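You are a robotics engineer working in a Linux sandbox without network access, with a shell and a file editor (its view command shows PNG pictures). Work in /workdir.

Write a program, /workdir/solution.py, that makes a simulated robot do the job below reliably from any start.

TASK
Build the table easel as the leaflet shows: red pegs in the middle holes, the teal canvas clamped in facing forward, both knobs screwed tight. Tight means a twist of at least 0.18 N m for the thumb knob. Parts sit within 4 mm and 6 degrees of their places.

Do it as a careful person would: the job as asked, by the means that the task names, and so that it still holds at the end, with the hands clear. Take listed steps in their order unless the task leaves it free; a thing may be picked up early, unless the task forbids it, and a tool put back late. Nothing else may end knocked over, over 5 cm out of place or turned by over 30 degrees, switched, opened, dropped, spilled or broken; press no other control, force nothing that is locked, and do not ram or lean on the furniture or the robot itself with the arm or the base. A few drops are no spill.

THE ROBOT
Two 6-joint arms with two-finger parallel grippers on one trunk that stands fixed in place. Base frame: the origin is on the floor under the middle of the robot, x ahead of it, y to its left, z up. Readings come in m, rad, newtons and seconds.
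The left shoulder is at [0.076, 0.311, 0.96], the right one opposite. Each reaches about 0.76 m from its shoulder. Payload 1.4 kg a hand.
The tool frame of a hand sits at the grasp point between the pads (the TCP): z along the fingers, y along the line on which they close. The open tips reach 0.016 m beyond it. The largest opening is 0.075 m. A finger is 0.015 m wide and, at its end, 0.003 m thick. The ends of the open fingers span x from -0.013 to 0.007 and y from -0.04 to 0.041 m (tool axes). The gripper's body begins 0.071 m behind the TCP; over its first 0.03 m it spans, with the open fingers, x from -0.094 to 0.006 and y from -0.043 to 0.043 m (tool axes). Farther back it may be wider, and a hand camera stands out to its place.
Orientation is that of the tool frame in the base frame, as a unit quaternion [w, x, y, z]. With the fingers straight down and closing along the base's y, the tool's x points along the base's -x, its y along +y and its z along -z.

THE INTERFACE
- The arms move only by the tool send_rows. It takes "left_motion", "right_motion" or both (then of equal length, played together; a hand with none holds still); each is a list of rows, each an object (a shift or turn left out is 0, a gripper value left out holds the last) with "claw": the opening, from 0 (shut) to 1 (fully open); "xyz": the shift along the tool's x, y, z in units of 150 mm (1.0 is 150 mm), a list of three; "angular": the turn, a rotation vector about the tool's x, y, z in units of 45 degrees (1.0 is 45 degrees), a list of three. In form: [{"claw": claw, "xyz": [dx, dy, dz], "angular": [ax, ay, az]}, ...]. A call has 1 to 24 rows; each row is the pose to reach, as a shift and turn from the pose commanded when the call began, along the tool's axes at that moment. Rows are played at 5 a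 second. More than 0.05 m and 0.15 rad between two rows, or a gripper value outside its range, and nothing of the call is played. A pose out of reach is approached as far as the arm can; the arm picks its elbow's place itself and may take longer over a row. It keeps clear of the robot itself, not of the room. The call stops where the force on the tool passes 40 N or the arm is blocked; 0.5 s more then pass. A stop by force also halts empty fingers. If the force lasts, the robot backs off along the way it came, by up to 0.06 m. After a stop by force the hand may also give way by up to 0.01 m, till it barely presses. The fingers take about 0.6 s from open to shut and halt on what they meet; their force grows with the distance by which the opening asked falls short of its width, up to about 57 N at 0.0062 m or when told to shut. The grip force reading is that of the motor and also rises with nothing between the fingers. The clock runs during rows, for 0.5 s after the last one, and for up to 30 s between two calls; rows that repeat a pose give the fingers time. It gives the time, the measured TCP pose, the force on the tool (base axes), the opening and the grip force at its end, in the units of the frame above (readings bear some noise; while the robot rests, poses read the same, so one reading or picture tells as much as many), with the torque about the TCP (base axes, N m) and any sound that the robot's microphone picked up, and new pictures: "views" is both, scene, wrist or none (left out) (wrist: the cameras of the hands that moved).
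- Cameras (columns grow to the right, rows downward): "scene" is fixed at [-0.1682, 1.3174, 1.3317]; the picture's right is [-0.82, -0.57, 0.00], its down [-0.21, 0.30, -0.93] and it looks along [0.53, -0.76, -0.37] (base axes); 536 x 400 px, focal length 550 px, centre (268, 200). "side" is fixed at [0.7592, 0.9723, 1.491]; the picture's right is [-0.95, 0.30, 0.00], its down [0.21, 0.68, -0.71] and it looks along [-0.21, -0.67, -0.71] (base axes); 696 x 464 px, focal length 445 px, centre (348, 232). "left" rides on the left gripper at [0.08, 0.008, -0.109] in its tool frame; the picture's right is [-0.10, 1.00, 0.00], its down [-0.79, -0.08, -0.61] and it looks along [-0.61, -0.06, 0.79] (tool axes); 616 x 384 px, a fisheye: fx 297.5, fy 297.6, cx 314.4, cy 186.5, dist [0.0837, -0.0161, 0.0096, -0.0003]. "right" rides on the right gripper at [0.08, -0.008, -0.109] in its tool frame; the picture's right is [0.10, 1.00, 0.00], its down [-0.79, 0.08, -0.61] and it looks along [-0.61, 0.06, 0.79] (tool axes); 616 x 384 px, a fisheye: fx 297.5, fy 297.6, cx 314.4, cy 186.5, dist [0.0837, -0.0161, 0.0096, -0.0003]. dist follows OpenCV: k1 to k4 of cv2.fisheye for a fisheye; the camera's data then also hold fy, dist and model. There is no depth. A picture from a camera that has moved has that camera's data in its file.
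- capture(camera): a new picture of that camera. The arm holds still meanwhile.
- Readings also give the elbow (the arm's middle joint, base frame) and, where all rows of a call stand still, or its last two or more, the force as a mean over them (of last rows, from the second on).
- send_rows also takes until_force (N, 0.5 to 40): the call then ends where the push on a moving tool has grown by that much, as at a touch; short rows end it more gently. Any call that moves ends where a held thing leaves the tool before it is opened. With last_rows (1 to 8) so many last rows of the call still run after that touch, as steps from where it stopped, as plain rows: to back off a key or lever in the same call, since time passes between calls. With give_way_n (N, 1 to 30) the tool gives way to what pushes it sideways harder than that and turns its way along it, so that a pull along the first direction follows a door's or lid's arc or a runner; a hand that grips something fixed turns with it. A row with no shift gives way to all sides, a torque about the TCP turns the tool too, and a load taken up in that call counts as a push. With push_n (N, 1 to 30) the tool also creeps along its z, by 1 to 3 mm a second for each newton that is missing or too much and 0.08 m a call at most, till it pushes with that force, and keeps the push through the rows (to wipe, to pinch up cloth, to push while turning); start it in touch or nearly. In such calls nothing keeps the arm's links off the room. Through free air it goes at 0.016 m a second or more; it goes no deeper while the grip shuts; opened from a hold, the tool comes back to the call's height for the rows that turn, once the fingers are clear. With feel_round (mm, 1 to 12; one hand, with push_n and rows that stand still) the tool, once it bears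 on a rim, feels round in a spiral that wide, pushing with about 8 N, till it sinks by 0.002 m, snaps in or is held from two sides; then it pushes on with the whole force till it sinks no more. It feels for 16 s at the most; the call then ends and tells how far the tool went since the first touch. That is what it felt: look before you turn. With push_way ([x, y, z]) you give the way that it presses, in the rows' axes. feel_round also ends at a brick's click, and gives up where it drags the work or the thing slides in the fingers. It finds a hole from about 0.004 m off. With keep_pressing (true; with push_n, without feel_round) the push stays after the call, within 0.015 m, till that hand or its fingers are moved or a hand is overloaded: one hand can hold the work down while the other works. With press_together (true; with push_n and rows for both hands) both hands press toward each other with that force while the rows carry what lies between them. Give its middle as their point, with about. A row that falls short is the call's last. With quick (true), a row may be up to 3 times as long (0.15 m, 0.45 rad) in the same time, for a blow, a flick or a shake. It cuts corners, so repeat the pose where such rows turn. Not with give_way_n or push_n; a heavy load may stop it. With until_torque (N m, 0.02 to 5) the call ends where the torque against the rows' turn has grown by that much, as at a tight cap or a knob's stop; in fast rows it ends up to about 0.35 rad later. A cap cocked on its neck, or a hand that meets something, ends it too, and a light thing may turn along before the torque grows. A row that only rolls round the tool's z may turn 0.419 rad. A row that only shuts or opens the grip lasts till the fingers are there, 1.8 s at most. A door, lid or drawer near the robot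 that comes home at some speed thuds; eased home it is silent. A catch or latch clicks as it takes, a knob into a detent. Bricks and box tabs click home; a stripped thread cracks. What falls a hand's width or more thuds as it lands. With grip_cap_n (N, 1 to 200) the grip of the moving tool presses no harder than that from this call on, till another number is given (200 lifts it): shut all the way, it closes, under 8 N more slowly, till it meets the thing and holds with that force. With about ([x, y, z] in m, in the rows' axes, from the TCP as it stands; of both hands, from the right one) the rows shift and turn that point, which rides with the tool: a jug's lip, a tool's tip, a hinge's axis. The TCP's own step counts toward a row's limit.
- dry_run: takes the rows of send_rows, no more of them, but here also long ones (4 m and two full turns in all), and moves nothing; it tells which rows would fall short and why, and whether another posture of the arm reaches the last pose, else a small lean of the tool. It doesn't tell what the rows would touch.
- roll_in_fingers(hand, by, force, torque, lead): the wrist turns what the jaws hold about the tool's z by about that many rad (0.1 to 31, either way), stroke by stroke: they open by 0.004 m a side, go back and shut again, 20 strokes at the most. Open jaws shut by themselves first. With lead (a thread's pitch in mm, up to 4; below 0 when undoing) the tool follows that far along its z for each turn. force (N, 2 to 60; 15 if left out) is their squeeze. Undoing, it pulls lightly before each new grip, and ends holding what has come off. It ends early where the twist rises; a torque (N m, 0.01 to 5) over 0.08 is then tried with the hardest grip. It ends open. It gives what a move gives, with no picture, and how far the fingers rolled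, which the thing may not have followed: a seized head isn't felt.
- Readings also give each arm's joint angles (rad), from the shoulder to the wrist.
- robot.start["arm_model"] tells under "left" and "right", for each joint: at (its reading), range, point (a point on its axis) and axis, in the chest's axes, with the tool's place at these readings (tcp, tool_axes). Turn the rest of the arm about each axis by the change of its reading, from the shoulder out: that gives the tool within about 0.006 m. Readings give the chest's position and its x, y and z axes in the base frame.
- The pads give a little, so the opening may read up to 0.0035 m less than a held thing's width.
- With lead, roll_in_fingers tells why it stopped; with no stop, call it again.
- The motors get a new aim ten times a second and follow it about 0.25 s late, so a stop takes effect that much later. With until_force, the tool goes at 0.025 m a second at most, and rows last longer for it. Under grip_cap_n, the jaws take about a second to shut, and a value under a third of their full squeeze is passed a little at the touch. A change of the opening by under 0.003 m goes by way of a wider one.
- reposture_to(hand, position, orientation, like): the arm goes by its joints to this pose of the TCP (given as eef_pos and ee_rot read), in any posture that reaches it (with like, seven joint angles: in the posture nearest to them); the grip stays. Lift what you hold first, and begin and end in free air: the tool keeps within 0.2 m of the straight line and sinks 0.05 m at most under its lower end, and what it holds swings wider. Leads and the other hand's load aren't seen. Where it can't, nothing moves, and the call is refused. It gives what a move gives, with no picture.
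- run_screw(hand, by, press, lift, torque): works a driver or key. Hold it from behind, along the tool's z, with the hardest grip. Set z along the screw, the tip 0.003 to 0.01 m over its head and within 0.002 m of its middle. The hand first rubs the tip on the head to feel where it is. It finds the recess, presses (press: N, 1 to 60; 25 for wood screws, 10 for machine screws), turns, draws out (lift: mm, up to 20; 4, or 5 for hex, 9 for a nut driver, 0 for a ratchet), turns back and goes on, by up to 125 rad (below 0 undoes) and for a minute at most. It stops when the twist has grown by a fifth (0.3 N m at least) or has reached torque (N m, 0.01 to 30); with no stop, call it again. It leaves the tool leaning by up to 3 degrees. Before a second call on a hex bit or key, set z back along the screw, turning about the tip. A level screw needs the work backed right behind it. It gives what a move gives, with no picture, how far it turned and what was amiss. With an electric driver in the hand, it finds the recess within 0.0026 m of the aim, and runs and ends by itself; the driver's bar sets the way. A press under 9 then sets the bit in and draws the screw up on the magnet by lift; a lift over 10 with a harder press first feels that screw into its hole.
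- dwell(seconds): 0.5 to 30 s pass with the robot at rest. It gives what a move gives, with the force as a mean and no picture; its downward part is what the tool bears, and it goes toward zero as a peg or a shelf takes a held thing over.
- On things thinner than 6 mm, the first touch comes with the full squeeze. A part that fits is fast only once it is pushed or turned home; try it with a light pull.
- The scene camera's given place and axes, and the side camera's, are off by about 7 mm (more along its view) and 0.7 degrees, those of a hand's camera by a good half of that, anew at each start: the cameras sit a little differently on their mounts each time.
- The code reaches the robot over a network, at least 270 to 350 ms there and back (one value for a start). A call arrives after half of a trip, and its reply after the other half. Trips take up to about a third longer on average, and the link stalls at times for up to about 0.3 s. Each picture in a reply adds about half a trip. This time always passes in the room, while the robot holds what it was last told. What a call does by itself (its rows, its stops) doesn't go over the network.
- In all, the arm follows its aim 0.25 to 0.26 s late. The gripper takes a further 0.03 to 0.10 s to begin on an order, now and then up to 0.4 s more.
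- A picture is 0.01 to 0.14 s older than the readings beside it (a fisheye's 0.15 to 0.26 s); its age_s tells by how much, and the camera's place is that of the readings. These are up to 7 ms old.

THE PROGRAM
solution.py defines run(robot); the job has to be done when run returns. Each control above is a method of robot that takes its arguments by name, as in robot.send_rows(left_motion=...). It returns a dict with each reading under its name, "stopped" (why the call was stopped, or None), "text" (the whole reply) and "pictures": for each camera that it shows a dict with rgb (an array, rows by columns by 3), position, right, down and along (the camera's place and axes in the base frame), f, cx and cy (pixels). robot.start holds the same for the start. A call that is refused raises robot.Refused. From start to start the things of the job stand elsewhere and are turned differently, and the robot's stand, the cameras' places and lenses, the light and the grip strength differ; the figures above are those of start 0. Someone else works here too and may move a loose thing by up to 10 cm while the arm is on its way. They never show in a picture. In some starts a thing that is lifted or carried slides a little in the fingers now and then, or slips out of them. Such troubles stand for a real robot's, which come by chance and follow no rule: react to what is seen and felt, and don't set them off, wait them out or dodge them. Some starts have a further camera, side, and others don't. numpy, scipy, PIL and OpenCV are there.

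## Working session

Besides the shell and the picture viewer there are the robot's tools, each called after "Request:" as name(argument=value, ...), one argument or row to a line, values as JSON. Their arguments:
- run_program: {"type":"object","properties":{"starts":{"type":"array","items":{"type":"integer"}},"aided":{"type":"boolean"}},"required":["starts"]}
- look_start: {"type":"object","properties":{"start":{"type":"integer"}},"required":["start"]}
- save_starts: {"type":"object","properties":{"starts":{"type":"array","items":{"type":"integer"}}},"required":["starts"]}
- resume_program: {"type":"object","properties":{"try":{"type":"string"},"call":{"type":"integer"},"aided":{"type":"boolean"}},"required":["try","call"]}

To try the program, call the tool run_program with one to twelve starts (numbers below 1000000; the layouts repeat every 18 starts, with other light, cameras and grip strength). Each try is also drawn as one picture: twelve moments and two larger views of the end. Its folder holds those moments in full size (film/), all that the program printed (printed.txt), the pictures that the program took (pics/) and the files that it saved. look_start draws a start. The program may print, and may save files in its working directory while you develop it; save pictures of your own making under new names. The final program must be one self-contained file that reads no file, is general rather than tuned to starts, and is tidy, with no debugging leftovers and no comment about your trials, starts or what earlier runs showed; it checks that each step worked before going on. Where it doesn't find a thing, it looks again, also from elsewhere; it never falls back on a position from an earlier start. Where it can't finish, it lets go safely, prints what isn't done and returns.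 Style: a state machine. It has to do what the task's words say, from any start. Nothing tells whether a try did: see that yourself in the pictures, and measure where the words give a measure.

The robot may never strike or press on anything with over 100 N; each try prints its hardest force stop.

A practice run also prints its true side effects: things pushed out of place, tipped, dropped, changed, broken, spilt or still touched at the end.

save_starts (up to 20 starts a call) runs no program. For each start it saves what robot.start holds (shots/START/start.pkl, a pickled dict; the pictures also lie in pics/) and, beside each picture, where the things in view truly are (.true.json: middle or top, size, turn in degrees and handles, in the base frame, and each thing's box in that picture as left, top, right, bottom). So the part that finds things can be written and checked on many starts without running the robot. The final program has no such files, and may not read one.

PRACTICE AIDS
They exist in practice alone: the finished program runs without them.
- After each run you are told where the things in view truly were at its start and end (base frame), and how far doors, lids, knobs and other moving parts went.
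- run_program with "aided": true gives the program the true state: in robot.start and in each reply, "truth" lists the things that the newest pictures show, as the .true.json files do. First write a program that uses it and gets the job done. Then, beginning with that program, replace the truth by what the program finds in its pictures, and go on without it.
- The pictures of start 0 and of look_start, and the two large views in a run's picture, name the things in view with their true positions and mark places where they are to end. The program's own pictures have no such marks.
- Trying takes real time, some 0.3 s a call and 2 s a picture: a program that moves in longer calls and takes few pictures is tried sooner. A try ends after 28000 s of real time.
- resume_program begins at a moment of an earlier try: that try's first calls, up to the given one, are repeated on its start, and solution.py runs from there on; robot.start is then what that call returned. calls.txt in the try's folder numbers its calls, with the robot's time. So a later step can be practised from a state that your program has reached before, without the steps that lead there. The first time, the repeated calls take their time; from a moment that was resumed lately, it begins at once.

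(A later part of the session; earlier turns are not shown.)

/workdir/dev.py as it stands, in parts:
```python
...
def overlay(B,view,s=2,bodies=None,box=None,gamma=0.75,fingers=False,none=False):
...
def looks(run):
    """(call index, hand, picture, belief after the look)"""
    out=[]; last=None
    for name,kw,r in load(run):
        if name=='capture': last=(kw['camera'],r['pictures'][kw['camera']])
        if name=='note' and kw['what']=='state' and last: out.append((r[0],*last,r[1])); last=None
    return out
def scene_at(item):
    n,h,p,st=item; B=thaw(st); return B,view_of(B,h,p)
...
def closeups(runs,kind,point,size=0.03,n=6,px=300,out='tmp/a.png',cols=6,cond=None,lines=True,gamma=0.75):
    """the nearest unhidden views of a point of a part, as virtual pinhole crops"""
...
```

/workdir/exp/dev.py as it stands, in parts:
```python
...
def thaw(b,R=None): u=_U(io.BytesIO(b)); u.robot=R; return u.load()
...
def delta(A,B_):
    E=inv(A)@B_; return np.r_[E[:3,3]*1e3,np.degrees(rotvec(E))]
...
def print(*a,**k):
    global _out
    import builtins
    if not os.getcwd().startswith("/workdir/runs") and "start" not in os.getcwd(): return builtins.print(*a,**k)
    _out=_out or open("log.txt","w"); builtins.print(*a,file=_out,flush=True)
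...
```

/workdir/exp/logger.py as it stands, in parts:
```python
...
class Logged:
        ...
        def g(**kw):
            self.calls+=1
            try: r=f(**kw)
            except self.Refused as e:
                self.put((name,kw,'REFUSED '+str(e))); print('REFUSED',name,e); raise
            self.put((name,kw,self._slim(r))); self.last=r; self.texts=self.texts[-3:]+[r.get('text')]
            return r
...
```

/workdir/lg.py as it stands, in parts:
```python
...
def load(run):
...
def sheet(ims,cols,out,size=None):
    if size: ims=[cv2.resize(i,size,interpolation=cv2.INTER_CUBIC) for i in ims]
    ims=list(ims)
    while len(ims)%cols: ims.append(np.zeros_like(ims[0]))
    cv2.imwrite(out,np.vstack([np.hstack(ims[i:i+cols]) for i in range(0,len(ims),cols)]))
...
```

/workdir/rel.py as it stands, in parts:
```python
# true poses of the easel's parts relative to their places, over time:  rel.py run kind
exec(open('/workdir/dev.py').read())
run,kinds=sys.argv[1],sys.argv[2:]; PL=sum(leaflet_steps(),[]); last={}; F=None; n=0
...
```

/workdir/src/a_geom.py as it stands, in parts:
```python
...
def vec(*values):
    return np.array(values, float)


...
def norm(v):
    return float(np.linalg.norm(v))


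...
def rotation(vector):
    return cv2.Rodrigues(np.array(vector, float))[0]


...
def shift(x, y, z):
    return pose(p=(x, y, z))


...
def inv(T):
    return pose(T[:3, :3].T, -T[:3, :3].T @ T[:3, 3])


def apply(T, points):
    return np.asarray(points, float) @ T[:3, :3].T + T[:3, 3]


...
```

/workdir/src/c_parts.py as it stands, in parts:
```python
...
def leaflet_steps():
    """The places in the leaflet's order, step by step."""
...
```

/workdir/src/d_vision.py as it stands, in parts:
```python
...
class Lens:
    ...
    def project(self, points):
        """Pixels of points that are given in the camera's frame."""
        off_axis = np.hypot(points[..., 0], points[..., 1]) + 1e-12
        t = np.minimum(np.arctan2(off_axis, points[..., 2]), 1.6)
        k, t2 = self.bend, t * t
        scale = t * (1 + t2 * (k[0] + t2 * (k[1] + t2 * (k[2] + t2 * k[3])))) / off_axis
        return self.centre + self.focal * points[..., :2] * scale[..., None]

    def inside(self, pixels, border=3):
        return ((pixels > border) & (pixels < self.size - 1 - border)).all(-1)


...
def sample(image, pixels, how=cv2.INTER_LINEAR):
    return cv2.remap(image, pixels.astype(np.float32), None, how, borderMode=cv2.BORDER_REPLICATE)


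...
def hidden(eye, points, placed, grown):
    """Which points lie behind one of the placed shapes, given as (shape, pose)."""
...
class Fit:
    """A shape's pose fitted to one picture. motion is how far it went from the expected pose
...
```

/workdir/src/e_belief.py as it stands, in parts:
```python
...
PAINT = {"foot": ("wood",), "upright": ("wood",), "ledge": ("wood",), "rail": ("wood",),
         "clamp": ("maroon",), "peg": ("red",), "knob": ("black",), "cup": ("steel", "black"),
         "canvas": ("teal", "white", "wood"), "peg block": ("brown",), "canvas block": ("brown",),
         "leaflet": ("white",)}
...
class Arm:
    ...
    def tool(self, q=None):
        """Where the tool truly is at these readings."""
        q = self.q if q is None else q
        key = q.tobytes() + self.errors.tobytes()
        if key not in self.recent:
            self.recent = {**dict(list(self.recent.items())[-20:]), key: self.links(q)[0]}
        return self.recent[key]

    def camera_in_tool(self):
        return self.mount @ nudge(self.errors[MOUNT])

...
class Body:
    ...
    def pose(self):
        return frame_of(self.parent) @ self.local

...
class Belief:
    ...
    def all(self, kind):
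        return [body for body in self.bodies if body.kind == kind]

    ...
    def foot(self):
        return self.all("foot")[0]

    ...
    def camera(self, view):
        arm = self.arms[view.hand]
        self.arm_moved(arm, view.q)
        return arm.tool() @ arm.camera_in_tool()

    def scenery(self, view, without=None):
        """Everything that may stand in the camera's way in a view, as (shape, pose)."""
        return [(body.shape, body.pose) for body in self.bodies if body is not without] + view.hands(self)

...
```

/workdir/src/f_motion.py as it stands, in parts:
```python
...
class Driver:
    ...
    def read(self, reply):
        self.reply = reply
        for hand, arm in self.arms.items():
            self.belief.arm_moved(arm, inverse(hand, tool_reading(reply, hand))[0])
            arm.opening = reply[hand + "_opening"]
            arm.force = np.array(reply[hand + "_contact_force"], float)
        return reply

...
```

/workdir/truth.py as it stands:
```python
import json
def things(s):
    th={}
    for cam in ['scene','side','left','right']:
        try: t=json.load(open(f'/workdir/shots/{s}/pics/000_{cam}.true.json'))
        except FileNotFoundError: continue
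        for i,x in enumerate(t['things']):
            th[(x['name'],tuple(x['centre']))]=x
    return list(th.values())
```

View /workdir/tmp/a.png

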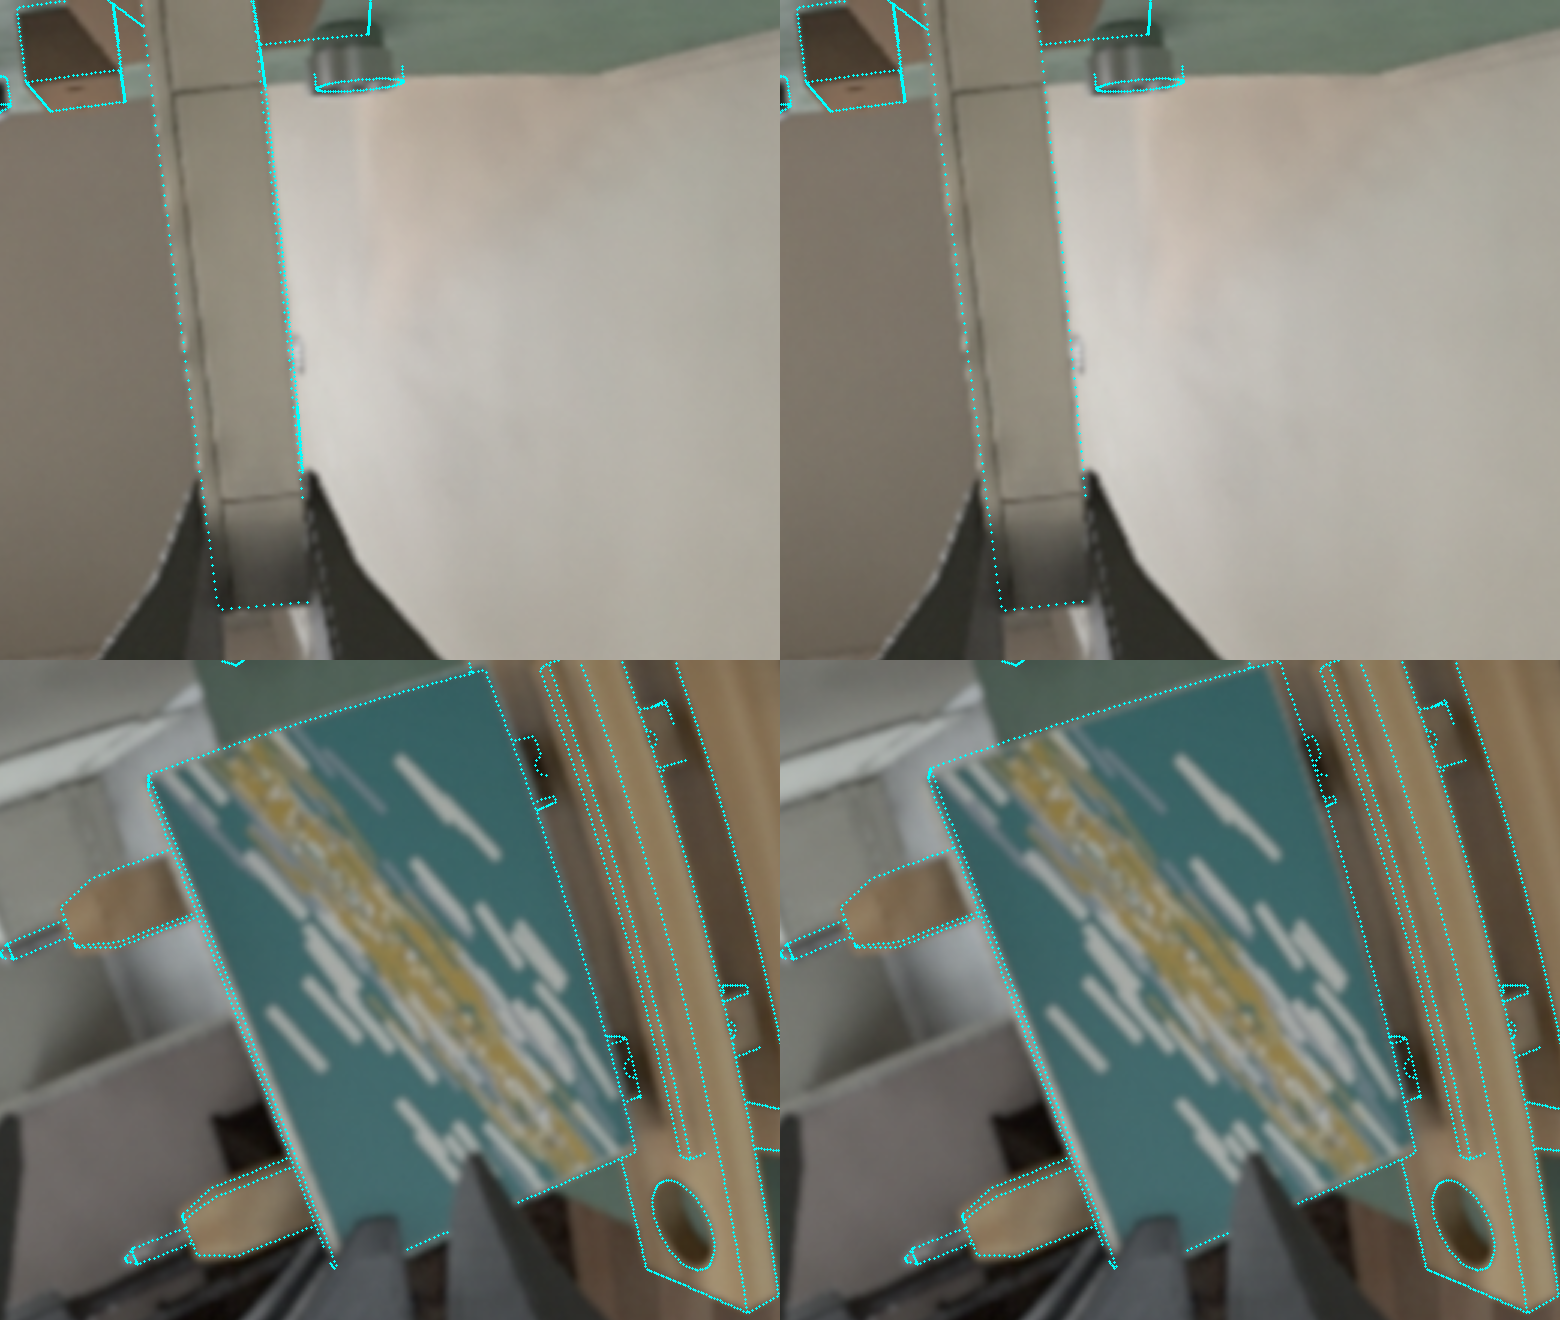

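```bash
cd /workdir; cat > tmp/t2.py <<'E'
exec(open('/workdir/dev.py').read())
np.set_printoptions(precision=1,suppress=True,linewidth=200)
def free_fit(B,v,b,sd=(0.004,0.04),n=2):
    C=B.camera(v); T=b.pose
    alike=[(o.shape,o.pose) for o in B.bodies if o is not b and set(PAINT[o.kind])&set(PAINT[b.kind])]
    for k in range(n):
        f=Fit(v,C,b.shape,T,PAINT[b.kind],np.diag(np.repeat(sd,3)**2)/(1+3*k),B.scenery(v,b),alike,B.random)
        T=shift(*(f.pivot+f.motion[:3]))@pose(rotation(f.motion[3:]))@shift(*-f.pivot)@T
    return T,f
ims=[]
for run,ns in (('021_start117',(536,539)),('021_start115',(541,544)),('021_start110',(705,708,709)),('021_start113',(436,439))):
  L=looks(run)
  for it in [i for i in L if i[0] in range(ns[0]-1,ns[-1]+2)]:
    B,v=scene_at(it); c=B.all('canvas')[0]
    if c.parent is B.arms[v.hand]: continue
    P=sum(leaflet_steps(),[])[5]
    Tc,f=free_fit(B,v,c); s='canvas q %.2f/%d'%(f.quality,f.lines)
    print(run,it[0],s,'belief',delta(B.foot.pose@P.local,c.pose),'free vs belief',delta(c.pose,Tc),'sd',np.sqrt(np.diag(np.linalg.inv(f.precision+1e-3*np.eye(6))))*[1e3,1e3,1e3,57,57,57])
    for k in ('foot','ledge'):
        b=B.all(k)[0]; Tb,g=free_fit(B,v,b); print('     ',k,'%.2f/%d'%(g.quality,g.lines),delta(b.pose,Tb))
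    if it[0]==539:
        c.local=inv(c.parent.tool())@Tc; ims.append(overlay(B,v,4,box=(250,0,470,220)));  ims.append(overlay(B,v,4,box=(250,0,470,220),none=True))
sheet(ims,2,'tmp/a.png')
E
python3 tmp/t2.py
```

```text
021_start117 536 canvas q 0.72/105 belief [-4.  -0.2 23.4 -0.8  1.6  1.2] free vs belief [-0.1 -0.4  0.2 -1.2  0.1  0.1] sd [0.2 0.4 0.2 0.5 0.2 0.5]
      foot 0.84/52 [-4.1  1.9 -5.9 -2.1  0.6  0.7]
      ledge 0.79/64 [ 0.1  0.6 -0.2  2.5 -1.  -0.7]
021_start117 539 canvas q 0.62/81 belief [ 2.9 -1.3 15.9 -0.5 -0.5  0.2] free vs belief [ 0.3 -0.8 -0.  -2.1  0.5  1.9] sd [0.2 0.4 0.2 0.6 0.3 0.6]
      foot 0.85/50 [-2.8  0.3 -3.2 -1.4  0.3  0.4]
      ledge 0.76/54 [-0.9  2.5 -1.6  1.2 -0.5 -0.4]
021_start115 542 canvas q 0.61/35 belief [-0.4  2.1 27.1 -0.4  0.9 -2.8] free vs belief [ 1.  -0.  -0.4  0.6 -0.7  2. ] sd [0.8 0.5 0.2 0.3 0.5 0.6]
      foot 0.86/134 [-0.1  0.5  0.9 -0.1 -0.6  0.5]
      ledge 0.74/50 [-0.8 -0.7 -0.  -0.4 -0.5  0.5]
021_start115 545 canvas q 0.56/32 belief [ 1.4  3.5 12.9  0.2  0.2 -0.5] free vs belief [-3.5  1.9  0.4  0.6  0.8 -1.2] sd [1.  0.6 0.3 0.3 0.5 0.9]
      foot 0.86/132 [ 0.2  0.6  0.8 -0.3 -0.4  0.3]
      ledge 0.75/49 [-0.2 -0.2  0.1 -0.5 -0.3  0.4]
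021_start110 706 canvas q 0.59/93 belief [-1.   0.4 24.5 -1.   0.3  0. ] free vs belief [ 0.2  1.2  0.6 -0.2  0.2 -0.1] sd [0.2 0.3 0.1 0.4 0.1 0.3]
      foot 0.77/74 [ 1.1  0.5 -0.2  0.   0.6  0.7]
      ledge 0.76/127 [-2.4 -4.1 -0.1 -2.3  0.   0.3]
021_start110 709 canvas q 0.58/89 belief [-0.3 -0.9 12.7 -0.2 -0.3 -0.1] free vs belief [ 0.3  4.3  1.   0.6  0.5 -0.6] sd [0.2 0.3 0.1 0.4 0.1 0.3]
      foot 0.77/74 [ 1.3  0.4 -0.1  0.   0.6  0.6]
      ledge 0.76/125 [-3.  -4.2 -0.2 -2.4 -0.   0.2]
021_start113 436 canvas q 0.67/98 belief [ 2.5  1.  22.1 -0.1 -0.3  0.8] free vs belief [ 0.4  0.3  0.4 -0.7 -0.2  1. ] sd [0.3 0.3 0.1 0.3 0.7 0.7]
      foot 0.91/81 [-1.9  2.  -1.2  0.5 -0.5 -0.8]
      ledge 0.82/113 [ 0.2 -0.3  0.4 -0.3 -0.  -0.1]
021_start113 439 canvas q 0.68/99 belief [-0.5 -0.1 14.3 -0.1  0.2 -0.2] free vs belief [ 0.2  2.4  0.4 -0.3 -0.1  1.3] sd [0.3 0.3 0.1 0.3 0.7 0.6]
      foot 0.89/82 [-1.4  1.3 -0.7  0.3 -0.5 -0.7]
      ledge 0.83/113 [-0.5 -1.6  0.1 -0.3  0.  -0.2]
```

View /workdir/tmp/a.png

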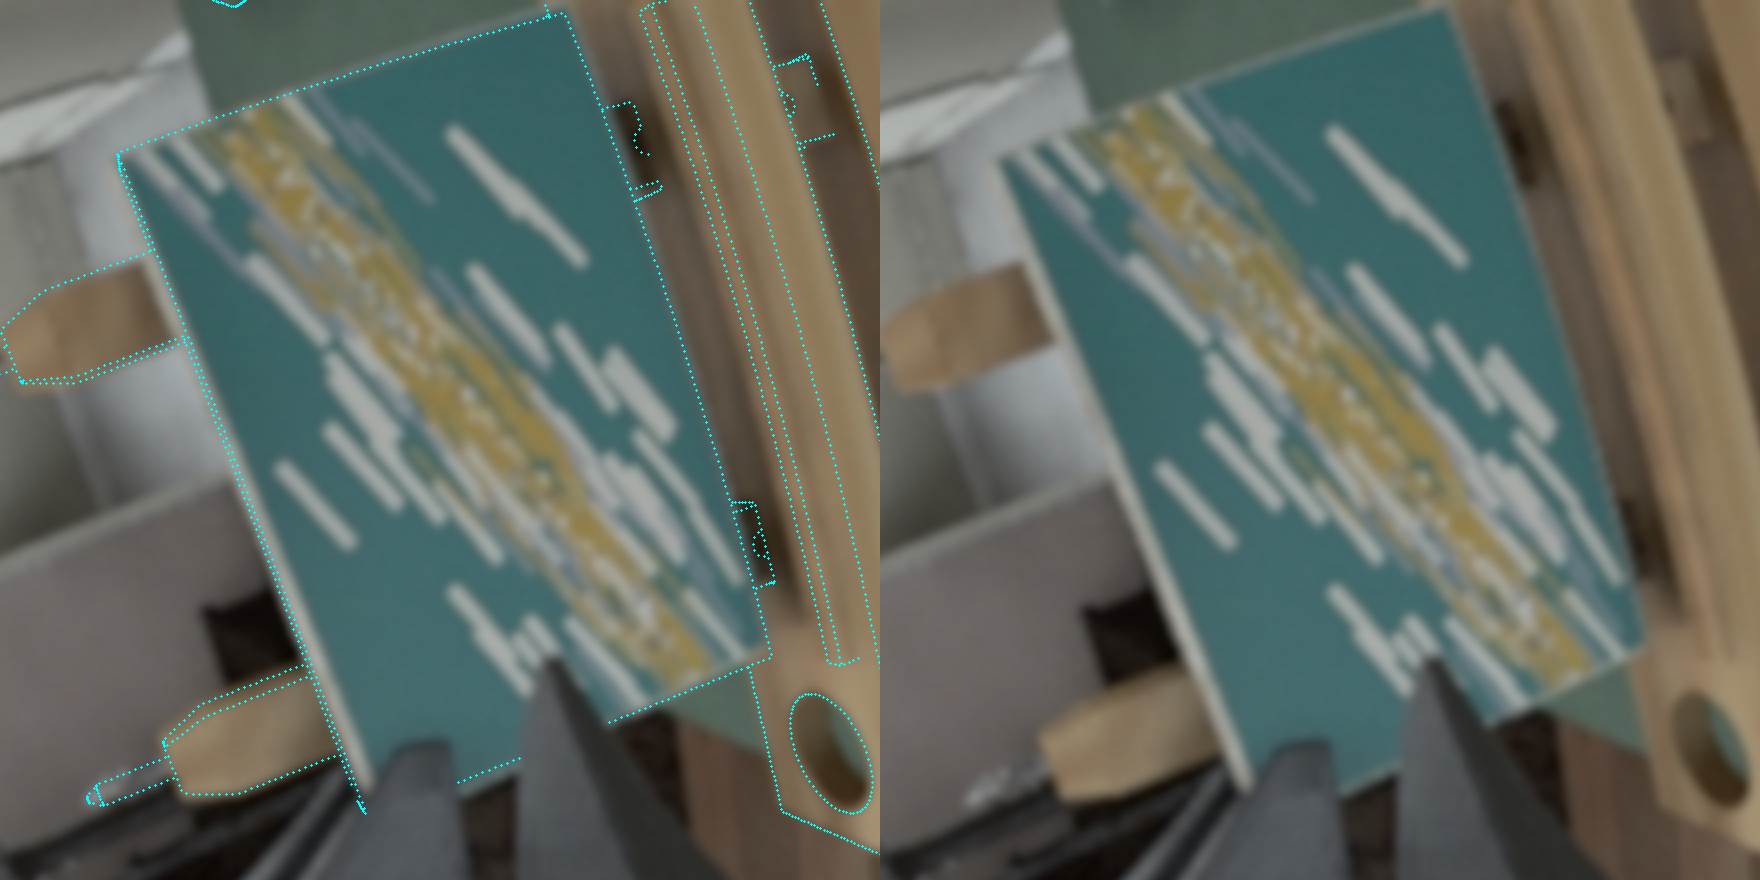

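```bash
cd /workdir; sed -n 80,140p dev.py; cat src/f_motion.py src/g_survey.py
```

```text
            for x,y in Q[:,:2]/Q[:,2:]*dist/size*px+px/2: cv2.circle(im,(int(x),int(y)),1,(255,255,0),-1)
        cv2.putText(im,'%s %d d%.0f'%(run[5:],it[0],dist*1e3),(3,12),0,0.4,(0,255,255)); ims.append(im)
    sheet(ims,cols,out)
Arm.recent={}
def jobs(run): return [r for name,kw,r in load(run) if name=='note' and kw['what']=='job']
def job_at(run,call,state=None):
    it=[j for j in jobs(run) if j[0]==call and state in (None,j[1])][-1]; return thaw(it[2])
def job_from(B):
    J=Job.__new__(Job); J.hands=Hands.__new__(Hands); J.belief=J.hands.belief=B; J.planner=J.hands.planner=Planner(B); J.arms=J.hands.arms=B.arms
    J.steps=leaflet_steps(); J.places=sum(J.steps,[]); J.place=J.places[0]; J.count=collections.Counter(); J.shunned=[]; J.keep_out=[]; J.obstacle=None; return J
from e_belief import *

# ---------------------------------------------------------------- keeping clear

FAR = 0.03
TRAVEL_GAP = 0.018
LINK_RADIUS = 0.042


class Trouble(Exception):
    """A step did not work; the text says what was seen or felt."""


class Stopped(Trouble):
    """A move ended early: on a force, on a torque or because the arm was blocked."""


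class Unsuited(Trouble):
    """The easel does not stand well for a step."""


def link_balls(places):
    """Centres of balls that cover an arm from its shoulder to its wrist."""
    shares = np.linspace(0, 1, 6)[:, None]
    return np.concatenate([places[..., k, None, :] * (1 - shares) + places[..., k + 1, None, :] * shares
                           for k in (1, 2)] + [places[..., 4:5, :]], -2)


def lowest(shape, poses):
    """How far the shape keeps above the table at each pose."""
    return (poses[:, 2, :3] @ shape.corners.T).min(1) + poses[:, 2, 3] - TABLE_Z


def hand_gaps(poses, opening, obstacles, on_table=False):
    """The least gap, up to FAR, of a hand at each of these poses. With on_table, the fingertips
    may come down to the table."""
    fingers = jaws(round(opening * 1000))
    gaps = [lowest(PALM, poses), lowest(CAMERA, poses), np.full(len(poses), FAR)]
    tips = lowest(fingers, poses)
    gaps.append(np.where(tips > -0.0015, FAR, tips) if on_table else tips)
    gaps += [shape_gap(shape, poses, still, T, FAR)
             for shape in (fingers, PALM, CAMERA) for still, T in obstacles]
    return np.min(gaps, axis=0)


class Room:
    """What an arm has to keep clear of, with its opening and its load as (shape, pose in the
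    tool)."""

    def __init__(self, arm, opening, obstacles, load=None, other=None):
        self.arm, self.opening, self.load = arm, opening, load
        self.obstacles, self.other = list(obstacles), other

    def gaps(self, Q, on_table=False):
        """The least gap, up to FAR, at each of these joint readings. With on_table, the
        fingertips and the load may come down to the table."""
        poses, places, _ = self.arm.links(np.atleast_2d(Q))
        balls, trunk = link_balls(places), [(TRUNK, np.eye(4))]
        gaps = [hand_gaps(poses, self.opening, self.obstacles + trunk, on_table)]
        moving = [(shape, poses) for shape in (jaws(round(self.opening * 1000)), PALM, CAMERA)]
        if self.load:
            shape, where = self.load[0], poses @ self.load[1]
            moving.append((shape, where))
            gaps += [shape_gap(shape, where, still, T, FAR) for still, T in self.obstacles + trunk]
            gaps += [] if on_table else [lowest(shape, where)]
        for still, T in self.obstacles:
            gaps.append(still.gap(apply(inv(T), balls), FAR + LINK_RADIUS).min(1) - LINK_RADIUS)
        if self.other:
            gaps += self.gaps_to_other_arm(moving, balls)
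        return np.min(gaps, axis=0)

    def gaps_to_other_arm(self, moving, balls):
        extra = 0.012
        T, places, _ = self.other.links(self.other.q)
        theirs, reach = link_balls(places), FAR + LINK_RADIUS + extra
        gaps = [np.linalg.norm(balls[:, :, None] - theirs, axis=3).min((1, 2)) - 2 * LINK_RADIUS]
        for shape, where in moving:
            local = (theirs - where[:, None, :3, 3]) @ where[:, :3, :3]
            gaps.append(shape.gap(local, reach).min(1) - LINK_RADIUS)
        for still in (jaws(round(self.other.opening * 1000)), PALM, CAMERA):
            gaps.append(still.gap(apply(inv(T), balls), reach).min(1) - LINK_RADIUS)
            gaps += [shape_gap(shape, where, still, T, FAR + extra) for shape, where in moving]
        return [gap - extra for gap in gaps]

    def route(self, start, goal, random, patience):
        """Waypoints of a clear way between two postures, or None. Two trees of ways grow from
        the ends; near the ends, the way may be as tight as they are."""
        ends, widening = np.minimum(self.gaps([start, goal]) - 0.002, TRAVEL_GAP), 0.25

        def advance(a, b):
            """How far from a toward b the way is clear."""
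            Q = np.linspace(a, b, 2 + int(joint_way(a, b) / 0.010))
            needed = np.minimum(np.minimum(ends[0] + widening * joint_way(Q, start),
                                           ends[1] + widening * joint_way(Q, goal)), TRAVEL_GAP)
            for first in range(1, len(Q), 16):
                tight = np.flatnonzero(self.gaps(Q[first:first + 16]) < needed[first:first + 16])
                if len(tight):
                    return Q[max(first + tight[0] - 2, 0)]
            return b

        if advance(start, goal) is goal:
            return [start, goal]
        trees = [[start]], [[goal]]
        for attempt in range(patience):
            mine, theirs = trees[attempt % 2], trees[1 - attempt % 2]
            widening = 0.25 / (1 + attempt / 40)
            way = mine[random.integers(len(mine)) * (random.random() < 0.7)]
            via = advance(way[-1], self.waypoint(way[-1], theirs[0][0], attempt, random))
            if joint_way(via, way[-1]) < 0.015:
                continue
            mine.append(way + [via])
            for rest in (theirs[0], min(theirs, key=lambda w: joint_way(w[-1], via)))[len(theirs) == 1:]:
                if advance(via, rest[-1]) is rest[-1]:
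                    way = mine[-1] + rest[::-1]
                    way, k = way[::-1] if attempt % 2 else way, 1
                    while k < len(way) - 1:
                        if advance(way[k - 1], way[k + 1]) is way[k + 1]:
                            del way[k]
                        else:
                            k += 1
                    return way
        return None

    def waypoint(self, near, far, attempt, random):
        """A posture worth trying on the way: raised, drawn back, and more random as attempts fail."""
        wild = min(attempt / 60, 1) * random.random()
        q = near + random.uniform(0, 0.6) ** 2 * (far - near) * (random.random() > wild)
        T = forward(self.arm.hand, q + random.normal(0, 0.02 + 0.3 * wild ** 2, 6))
        inward = unit((arm_base(self.arm.hand) - T[:3, 3]) * vec(1, 1, 0))
        T = moved(T, random.uniform(0, 0.4) ** 2 * EZ + random.uniform(0, 0.33) ** 2 * inward
                  - random.uniform(0, 0.3) ** 2 * T[:3, 2] + random.normal(0, 0.06 * wild, 3))
        return np.clip(inverse(self.arm.hand, T)[0], JOINT_LOW + 0.05, JOINT_HIGH - 0.05)


def joint_way(a, b):
    """About how far the hand's farthest point travels between two postures."""
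    return np.linalg.norm((a - b) * vec(0.55, 0.5, 0.4, 0.28, 0.22, 0.14), axis=-1)


# ---------------------------------------------------------------- moving the arms

# How far a joint's command has to lead before friction lets the joint follow.
STICTION = vec(4, 17, 13, 13, 10, 7) * 1e-3
SHAKE = STICTION * vec(1, 1, -1, 1, 1, 1)
STIFFNESS = vec(80, 80, 80, 10, 10, 10)
DROOP = vec(0, 1.5, 3.3, -1, 0, 0) * 1e-3
WEIGHT = {"upright": 0.4, "ledge": 1.1, "canvas": 0.6, "clamp": 0.5, "rail": 0.2}


def tool_reading(reply, hand):
    w, x, y, z = reply[hand + "_ee_rot"]
    return pose(Rotation.from_quat([x, y, z, w]).as_matrix(), reply[hand + "_eef_pos"])


def give(arm, Q, force, point):
    """By how much the commands must lead the joints for a point of the tool to exert this force."""
    T, places, ways = arm.links(Q)
    levers = (T[..., :3, :] @ np.r_[point, 1])[..., None, :] - places
    return (ways * np.cross(levers, force)).sum(-1) / STIFFNESS


def shaken(Q, strength):
    """These postures with a small shake added, which keeps the joints from sticking."""
    return Q + (strength * (-1) ** np.arange(len(Q)))[:, None] * SHAKE


class Driver:
    """Moves the arms and takes pictures, and keeps the belief's readings up to date."""

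    def __init__(self, robot):
        self.robot, start = robot, robot.start
        self.belief = Belief({hand: inv(tool_reading(start, hand)) @ camera_pose(start["pictures"][hand])
                              for hand in HANDS})
        self.arms = self.belief.arms
        self.read(start)
        for hand, arm in self.arms.items():
            arm.command, arm.lens = tool_reading(start, hand), Lens(start["pictures"][hand])
            arm.aim = arm.q

    def other(self, arm):
        return next(a for a in self.arms.values() if a is not arm)

    def read(self, reply):
        self.reply = reply
        for hand, arm in self.arms.items():
            self.belief.arm_moved(arm, inverse(hand, tool_reading(reply, hand))[0])
            arm.opening = reply[hand + "_opening"]
            arm.force = np.array(reply[hand + "_contact_force"], float)
        return reply

    def picture(self, arm):
        shot = self.robot.capture(camera=arm.hand)["pictures"][arm.hand]
        view = View(self.arms, arm.hand, shot)
        arm.table_colour = view.table_colour
        return view

    def room(self, arm, opening=None):
        """The arm's surroundings as they are believed to be now."""
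        held = self.belief.held(arm)
        return Room(arm, arm.opening if opening is None else opening, self.belief.placed(without=[held]),
                    held and (held.shape, held.local), self.other(arm))

    def send(self, arm, poses, opening=None, **options):
        """Command these poses, one per row."""
        for first in range(0, len(poses), 24):
            rows = []
            for T in poses[first:first + 24]:
                step = inv(arm.command) @ T
                rows.append({"xyz": (step[:3, 3] / 0.15).tolist(),
                             "angular": (rotvec(step) / (np.pi / 4)).tolist()})
                if opening is not None:
                    rows[-1]["claw"] = float(np.clip(opening / FULL_OPENING, 0, 1))
            reply = self.read(self.robot.send_rows(**{arm.hand + "_motion": rows}, **options))
            arm.command = T
            held = self.belief.held(arm)
            if reply["stopped"]:
                self.resume(arm, reply)
            if held and opening is None and arm.opening < 0.004:
                raise Trouble(f"the jaws are empty: the {held.kind} has slipped out")
            if reply["stopped"]:
                raise Stopped(reply["stopped"].split(";")[0])
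        return reply

    def resume(self, arm, reply):
        """After a call that ended where it liked, command the pose at which the tool rests."""
        arm.command, arm.aim = tool_reading(reply, arm.hand), arm.q
        try:
            self.read(self.robot.reposture_to(hand=arm.hand, position=list(reply[arm.hand + "_eef_pos"]),
                                              orientation=list(reply[arm.hand + "_ee_rot"])))
        except self.robot.Refused:
            pass

    def play(self, arm, Q, **options):
        """Command these joint readings, one per row; steps that are too long are divided."""
        Q, held = np.array(Q) + arm.bias - DROOP, self.belief.held(arm)
        if held:
            Q += give(arm, Q, WEIGHT.get(held.kind, 0.0) * EZ, apply(held.local, held.shape.middle))
        Q = np.clip(Q, JOINT_LOW - 0.02, JOINT_HIGH + 0.02)
        poses, last = [], arm.command
        for T in forward(arm.hand, Q):
            distance, angle = apart(last, T)
            n = 1 + int(max(distance / 0.048, angle / 0.145))
            poses += [blend(last, T, (k + 1) / n) for k in range(n)]
            last = T
        return self.send(arm, poses, **options)

    def paced(self, arm, way, speed):
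        """Postures along these waypoints, one per row, at up to this speed and gently at the ends."""
        Q = np.vstack([np.linspace(a, b, 2 + int(joint_way(a, b) / 0.004)) for a, b in zip(way, way[1:])])
        T = forward(arm.hand, Q)
        cosines = (np.einsum("nij,nij->n", T[1:, :3, :3], T[:-1, :3, :3]) - 1) / 2
        rows = np.maximum(np.linalg.norm(np.diff(T[:, :3, 3], axis=0), axis=1) / (0.2 * speed),
                          np.arccos(np.clip(cosines, -1, 1)) / min(0.13, speed))
        rows = np.r_[0, np.cumsum(rows + 1e-9)]
        n = int(rows[-1] + 2.5)
        steps = np.minimum(np.minimum(np.arange(1, n + 1), np.arange(n, 0, -1)) / 2.5, 1)
        at = np.cumsum(steps) / steps.sum() * rows[-1]
        return np.column_stack([np.interp(at, rows, joint) for joint in Q.T])

    def follow(self, arm, way, speed, **options):
        """Go along the waypoints, leading each joint by its friction."""
        Q = self.paced(arm, way, speed)
        lead, leads = np.zeros(6), []
        for step in np.diff(np.vstack([way[0], Q]), axis=0):
            lead = np.clip(lead + 4 * step, -0.7 * STICTION, 0.7 * STICTION)
            leads.append(lead)
        arm.aim = way[-1]
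        return self.play(arm, np.vstack([Q + leads, Q[-1] + lead]), **options)

    def travel(self, arm, goal, speed=0.2, opening=None, patience=400):
        """Go to a posture along a clear way. If the arm is stopped, it steps back and tries
        once more, slowly."""
        widest = None if opening is None else max(opening, arm.opening)
        for last_try in (False, True):
            way = self.room(arm, opening=widest).route(arm.q, goal, self.belief.random, patience)
            if way is None:
                raise Trouble(f"no clear way for the {arm.hand} arm")
            arm.bias, arm.rests = np.zeros(6), 0
            try:
                self.follow(arm, way, 0.08 if last_try else speed, opening=opening)
                return
            except Stopped:
                Q = np.vstack([way[0], self.paced(arm, way, 0.1)])
                here = np.argmin(joint_way(Q, arm.q))
                self.follow(arm, [arm.q, *Q[max(here - 4, 0):here + 1][::-1]], 0.08)
                if last_try:
                    raise

    def straight(self, arm, start, goal, count=None):
        """Postures that take the tool along a straight line."""
        count = count or 2 + int(apart(start, goal)[0] / 0.01)
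        return arm.solve(np.array([blend(start, goal, s) for s in np.linspace(0, 1, count)]))[0]

    def line(self, arm, goal, speed=0.06, **options):
        return self.follow(arm, self.straight(arm, arm.tool(), goal), speed, **options)

    def glide(self, arm, goal, step=0.002, shake=1.3, push=None, **options):
        """Go straight to the goal in small, shaken steps, so that friction leaves little of a
        miss. push is a force and the point of the tool that is to exert it."""
        start = arm.tool(arm.aim)
        distance, angle = apart(start, goal)
        Q = self.straight(arm, start, goal, 2 + int(max(distance / step, angle / 0.02)))[1:]
        arm.aim, tail = Q[-1], shake * vec(1, 1, 0.9, 0.75, 0.55, 0)
        Q = shaken(np.vstack([Q, np.tile(Q[-1], (6, 1))]), np.r_[np.full(len(Q), shake), tail])
        return self.play(arm, Q + (give(arm, Q, *push) if push else 0), **options)

    def hover(self, arm, goal, step=0.004):
        """Glide to a goal in free air, and make up from then on for the sag that shows there."""
        self.glide(arm, goal, step)
        arm.rests = min(arm.rests + 1, 4)
        arm.bias = arm.bias + (arm.aim - arm.q) / (arm.rests + 0.7)

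    def relax(self, arm):
        """Stop pressing on whatever the tool touches."""
        arm.aim = arm.q
        self.play(arm, [arm.q, arm.q])

    def jaws_to(self, arm, opening, **options):
        return self.send(arm, [arm.command] * 2, opening, **options)
from f_motion import *

# ---------------------------------------------------------------- looking

# Joint angles, in degrees, from which the hands' cameras see the whole table between them.
SURVEY = {
    "left": ((-26, 5, 92, 81, 1, 26), (-32, 40, 49, 80, 12, 22), (-17, 35, 61, 72, 6, -39),
             (15, 19, 91, 70, -10, 40), (22, 20, 76, 63, 11, -31), (38, 10, 88, 81, -7, -39)),
    "right": ((41, 21, 74, 78, 9, -31), (37, 42, 46, 80, -13, -32), (21, 24, 84, 66, 8, -72),
              (3, 33, 65, 62, -5, 46), (12, 19, 77, 73, -20, -2), (6, -5, 102, 81, 0, 4)),
}
PARKED = vec(1.0, -0.05, 1.45, 1.2, 0, 0)


def parked(arm):
    return PARKED * vec(SIDE[arm.hand], 1, 1, 1, 1, 1)


def table_outline(belief, views):
    """The table's top as a flat solid, from where the pictures show its colour."""
    x, y = np.meshgrid(np.arange(0.1, 1.1, 0.005), np.arange(-0.8, 1.1, 0.005), indexing="ij")
    cells = np.dstack([x, y, np.full(x.shape, TABLE_Z)])
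    green = np.zeros(x.shape, bool)
    for view in views:
        seen = apply(inv(belief.camera(view)), cells)
        pixels = view.project(seen)
        green |= (view.inside(pixels) & (np.linalg.norm(seen, axis=2) < 0.6)
                  & (sample(view.likeness(("table",)), pixels) > 0.6))
    labels, _ = ndimage.label(ndimage.binary_opening(green, iterations=2))
    top = cells[labels == 1 + np.argmax(np.bincount(labels.ravel())[1:])]
    top = top[ConvexHull(top[:, :2]).vertices]
    return Solid(np.vstack([top - EZ, top + EZ]))


def vantages(arm, point, room, distances, random, count=1500):
    """Clear postures from which the arm's camera looks at the point past its own fingers."""
    out = point - arm_base(arm.hand)
    R = (axis_turns(2, np.arctan2(out[1], out[0]) + random.uniform(-0.5, 0.5, count))
         @ axis_turns(1, -random.uniform(-0.1, 1.6, count))
         @ axis_turns(0, random.uniform(-0.9, 0.9, count))
         @ axis_turns(2, random.uniform(-1.8, 1.8, count)) @ TOOL_DOWN)
    rays = np.column_stack([random.uniform(-0.4, 0.4, count), random.uniform(-0.42, -0.18, count),
                            np.ones(count)])
    rays *= (random.uniform(*distances, count) / np.linalg.norm(rays, axis=1))[:, None]
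    poses = np.tile(np.eye(4), (count, 1, 1))
    poses[:, :3, :3] = R
    poses[:, :3, 3] = point - np.einsum("nij,nj->ni", R, apply(arm.camera_in_tool(), rays))
    Q, spare = arm.solve(poses)
    Q = Q[spare > 0.08][:150]
    return Q[room.gaps(Q) > TRAVEL_GAP] if len(Q) else Q


def shown(arm, q, points, placed):
    """How well the arm's camera would show each of these points on the table from a posture."""
    T = arm.tool(q)
    camera = T @ arm.camera_in_tool()
    seen = apply(inv(camera), points)
    free = ~hidden(camera[:3, 3], points, placed + hand_shapes(arm.opening, T), 0.008)
    distance = np.linalg.norm(seen, axis=1)
    steep = (camera[2, 3] - TABLE_Z) / distance
    return arm.lens.inside(arm.lens.project(seen), 20) * free * np.minimum(0.42 * steep / distance, 1)


def best_vantages(belief, arm, other, points, bodies, room):
    """Postures for a look, first those whose picture would tell most about how the two bodies
    stand to each other at these points."""
    pivot = np.mean(points, axis=0)
    J = np.vstack([belief.jacobian(body, pivot) for body in bodies])
    prior = np.diag(np.tile(vec(4e-4, 4e-4, 4e-4, 4e-3, 4e-3, 4e-3) ** 2, 3))
    prior[:12, :12] += J @ belief.spread @ J.T
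    prior[12:, 12:] *= 50
    between = np.vstack([lever(shift(*pivot), point)[:3] for point in points])
    between = np.hstack([between, -between, 0 * between])
    scored = []
    for q in vantages(arm, pivot, room, (0.11, 0.32), belief.random)[:30]:
        T = arm.tool(q)
        precision = np.linalg.inv(prior)
        for k, body in enumerate(bodies):
            others = ([(b.shape, b.pose) for b in belief.bodies if b is not body]
                      + hand_shapes(arm.opening, T) + other.gripper())
            outline = Outline(arm.lens, T @ arm.camera_in_tool(), body.shape, body.pose, pivot, others, [])
            A = np.zeros((len(outline.pixels), 18))
            A[:, 6 * k:6 * k + 6], A[:, 12:] = outline.jacobian, -outline.jacobian
            precision += A.T @ (A * outline.weight[:, None] * 0.3)
        scored.append((np.sqrt(np.trace(between @ np.linalg.inv(precision) @ between.T) / len(points))
                       + 1e-4 * joint_way(q, arm.q), q))
    return [q for _, q in sorted(scored, key=lambda pair: pair[0])]
```

```bash
cd /workdir; cat > tmp/t2.py <<'E'
exec(open('/workdir/dev.py').read())
np.set_printoptions(precision=1,suppress=True,linewidth=200)
closeups(['021_start110','021_start113','021_start115'],'canvas',vec(0.076,-0.008,0.102),size=0.03,n=4,px=400,cols=4,cond=lambda b,d:d[1]<-0.5,lines=False,out='tmp/a.png')
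closeups(['021_start110','021_start113','021_start115'],'canvas',vec(-0.076,-0.008,0.102),size=0.03,n=4,px=400,cols=4,cond=lambda b,d:d[1]<-0.5,lines=True,out='tmp/b.png')
cv2.imwrite('tmp/a.png',np.vstack([cv2.imread('tmp/a.png'),cv2.imread('tmp/b.png')]))
E
python3 tmp/t2.py; python3 - <<'E'
import json,glob
for x in json.load(open('/workdir/shots/0/pics/000_scene.true.json' if glob.glob('/workdir/shots/0/pics/000_scene.true.json') else glob.glob('/workdir/shots/0/**/*.true.json',recursive=True)[0])):
    if isinstance(x,dict) and 'canvas' in x['name']: print(x)
E
```

```text
(no output)
```

View /workdir/tmp/a.png

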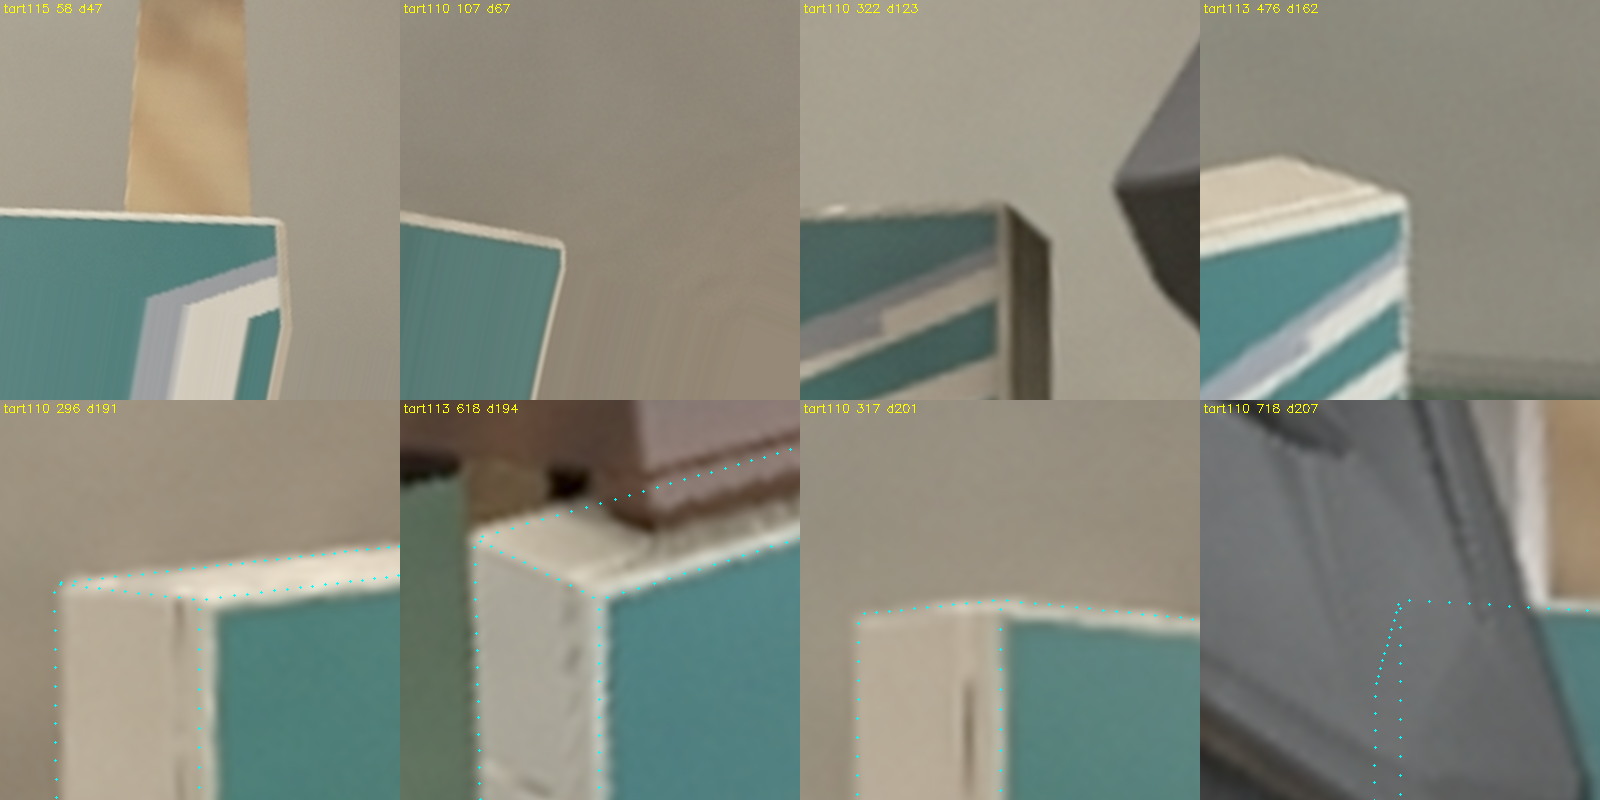

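```bash
cd /workdir; cat > tmp/t2.py <<'E'
exec(open('/workdir/dev.py').read())
np.set_printoptions(precision=2,suppress=True,linewidth=200)
for run in ('021_start110','021_start113','021_start115','021_start117'):
    out=[]
    for it in looks(run):
        B=thaw(it[3]); c=B.all('canvas')[0]; a=B.arms[it[1]]; C=a.tool()@a.camera_in_tool(); e=apply(inv(c.pose),C[:3,3])
        if norm(e-c.shape.middle)>0.2: continue
        s=np.sign(e[0])
        if abs(e[0])<0.1: continue
        P=apply(c.pose,[(s*0.076,0.001,z) for z in np.linspace(0.03,0.09,8)]); seen=apply(inv(C),P)
        if not a.lens.inside(a.lens.project(seen)).all() or len(out)>5 or (out and it[0]-out[-1]<4): continue
        B,v=scene_at(it); c=B.all('canvas')[0]
        if hidden(C[:3,3],P,B.scenery(v,c),0.002).any(): continue
        out.append(it[0]); print(run[-3:],it[0],np.median(sample(v.tints,v.project(seen)[None])[0],0),end=' | ')
    print()
E
python3 tmp/t2.py
```

```text
110 322 [0.26 0.06 0.55] | 110 329 [0.26 0.03 0.22] | 
```

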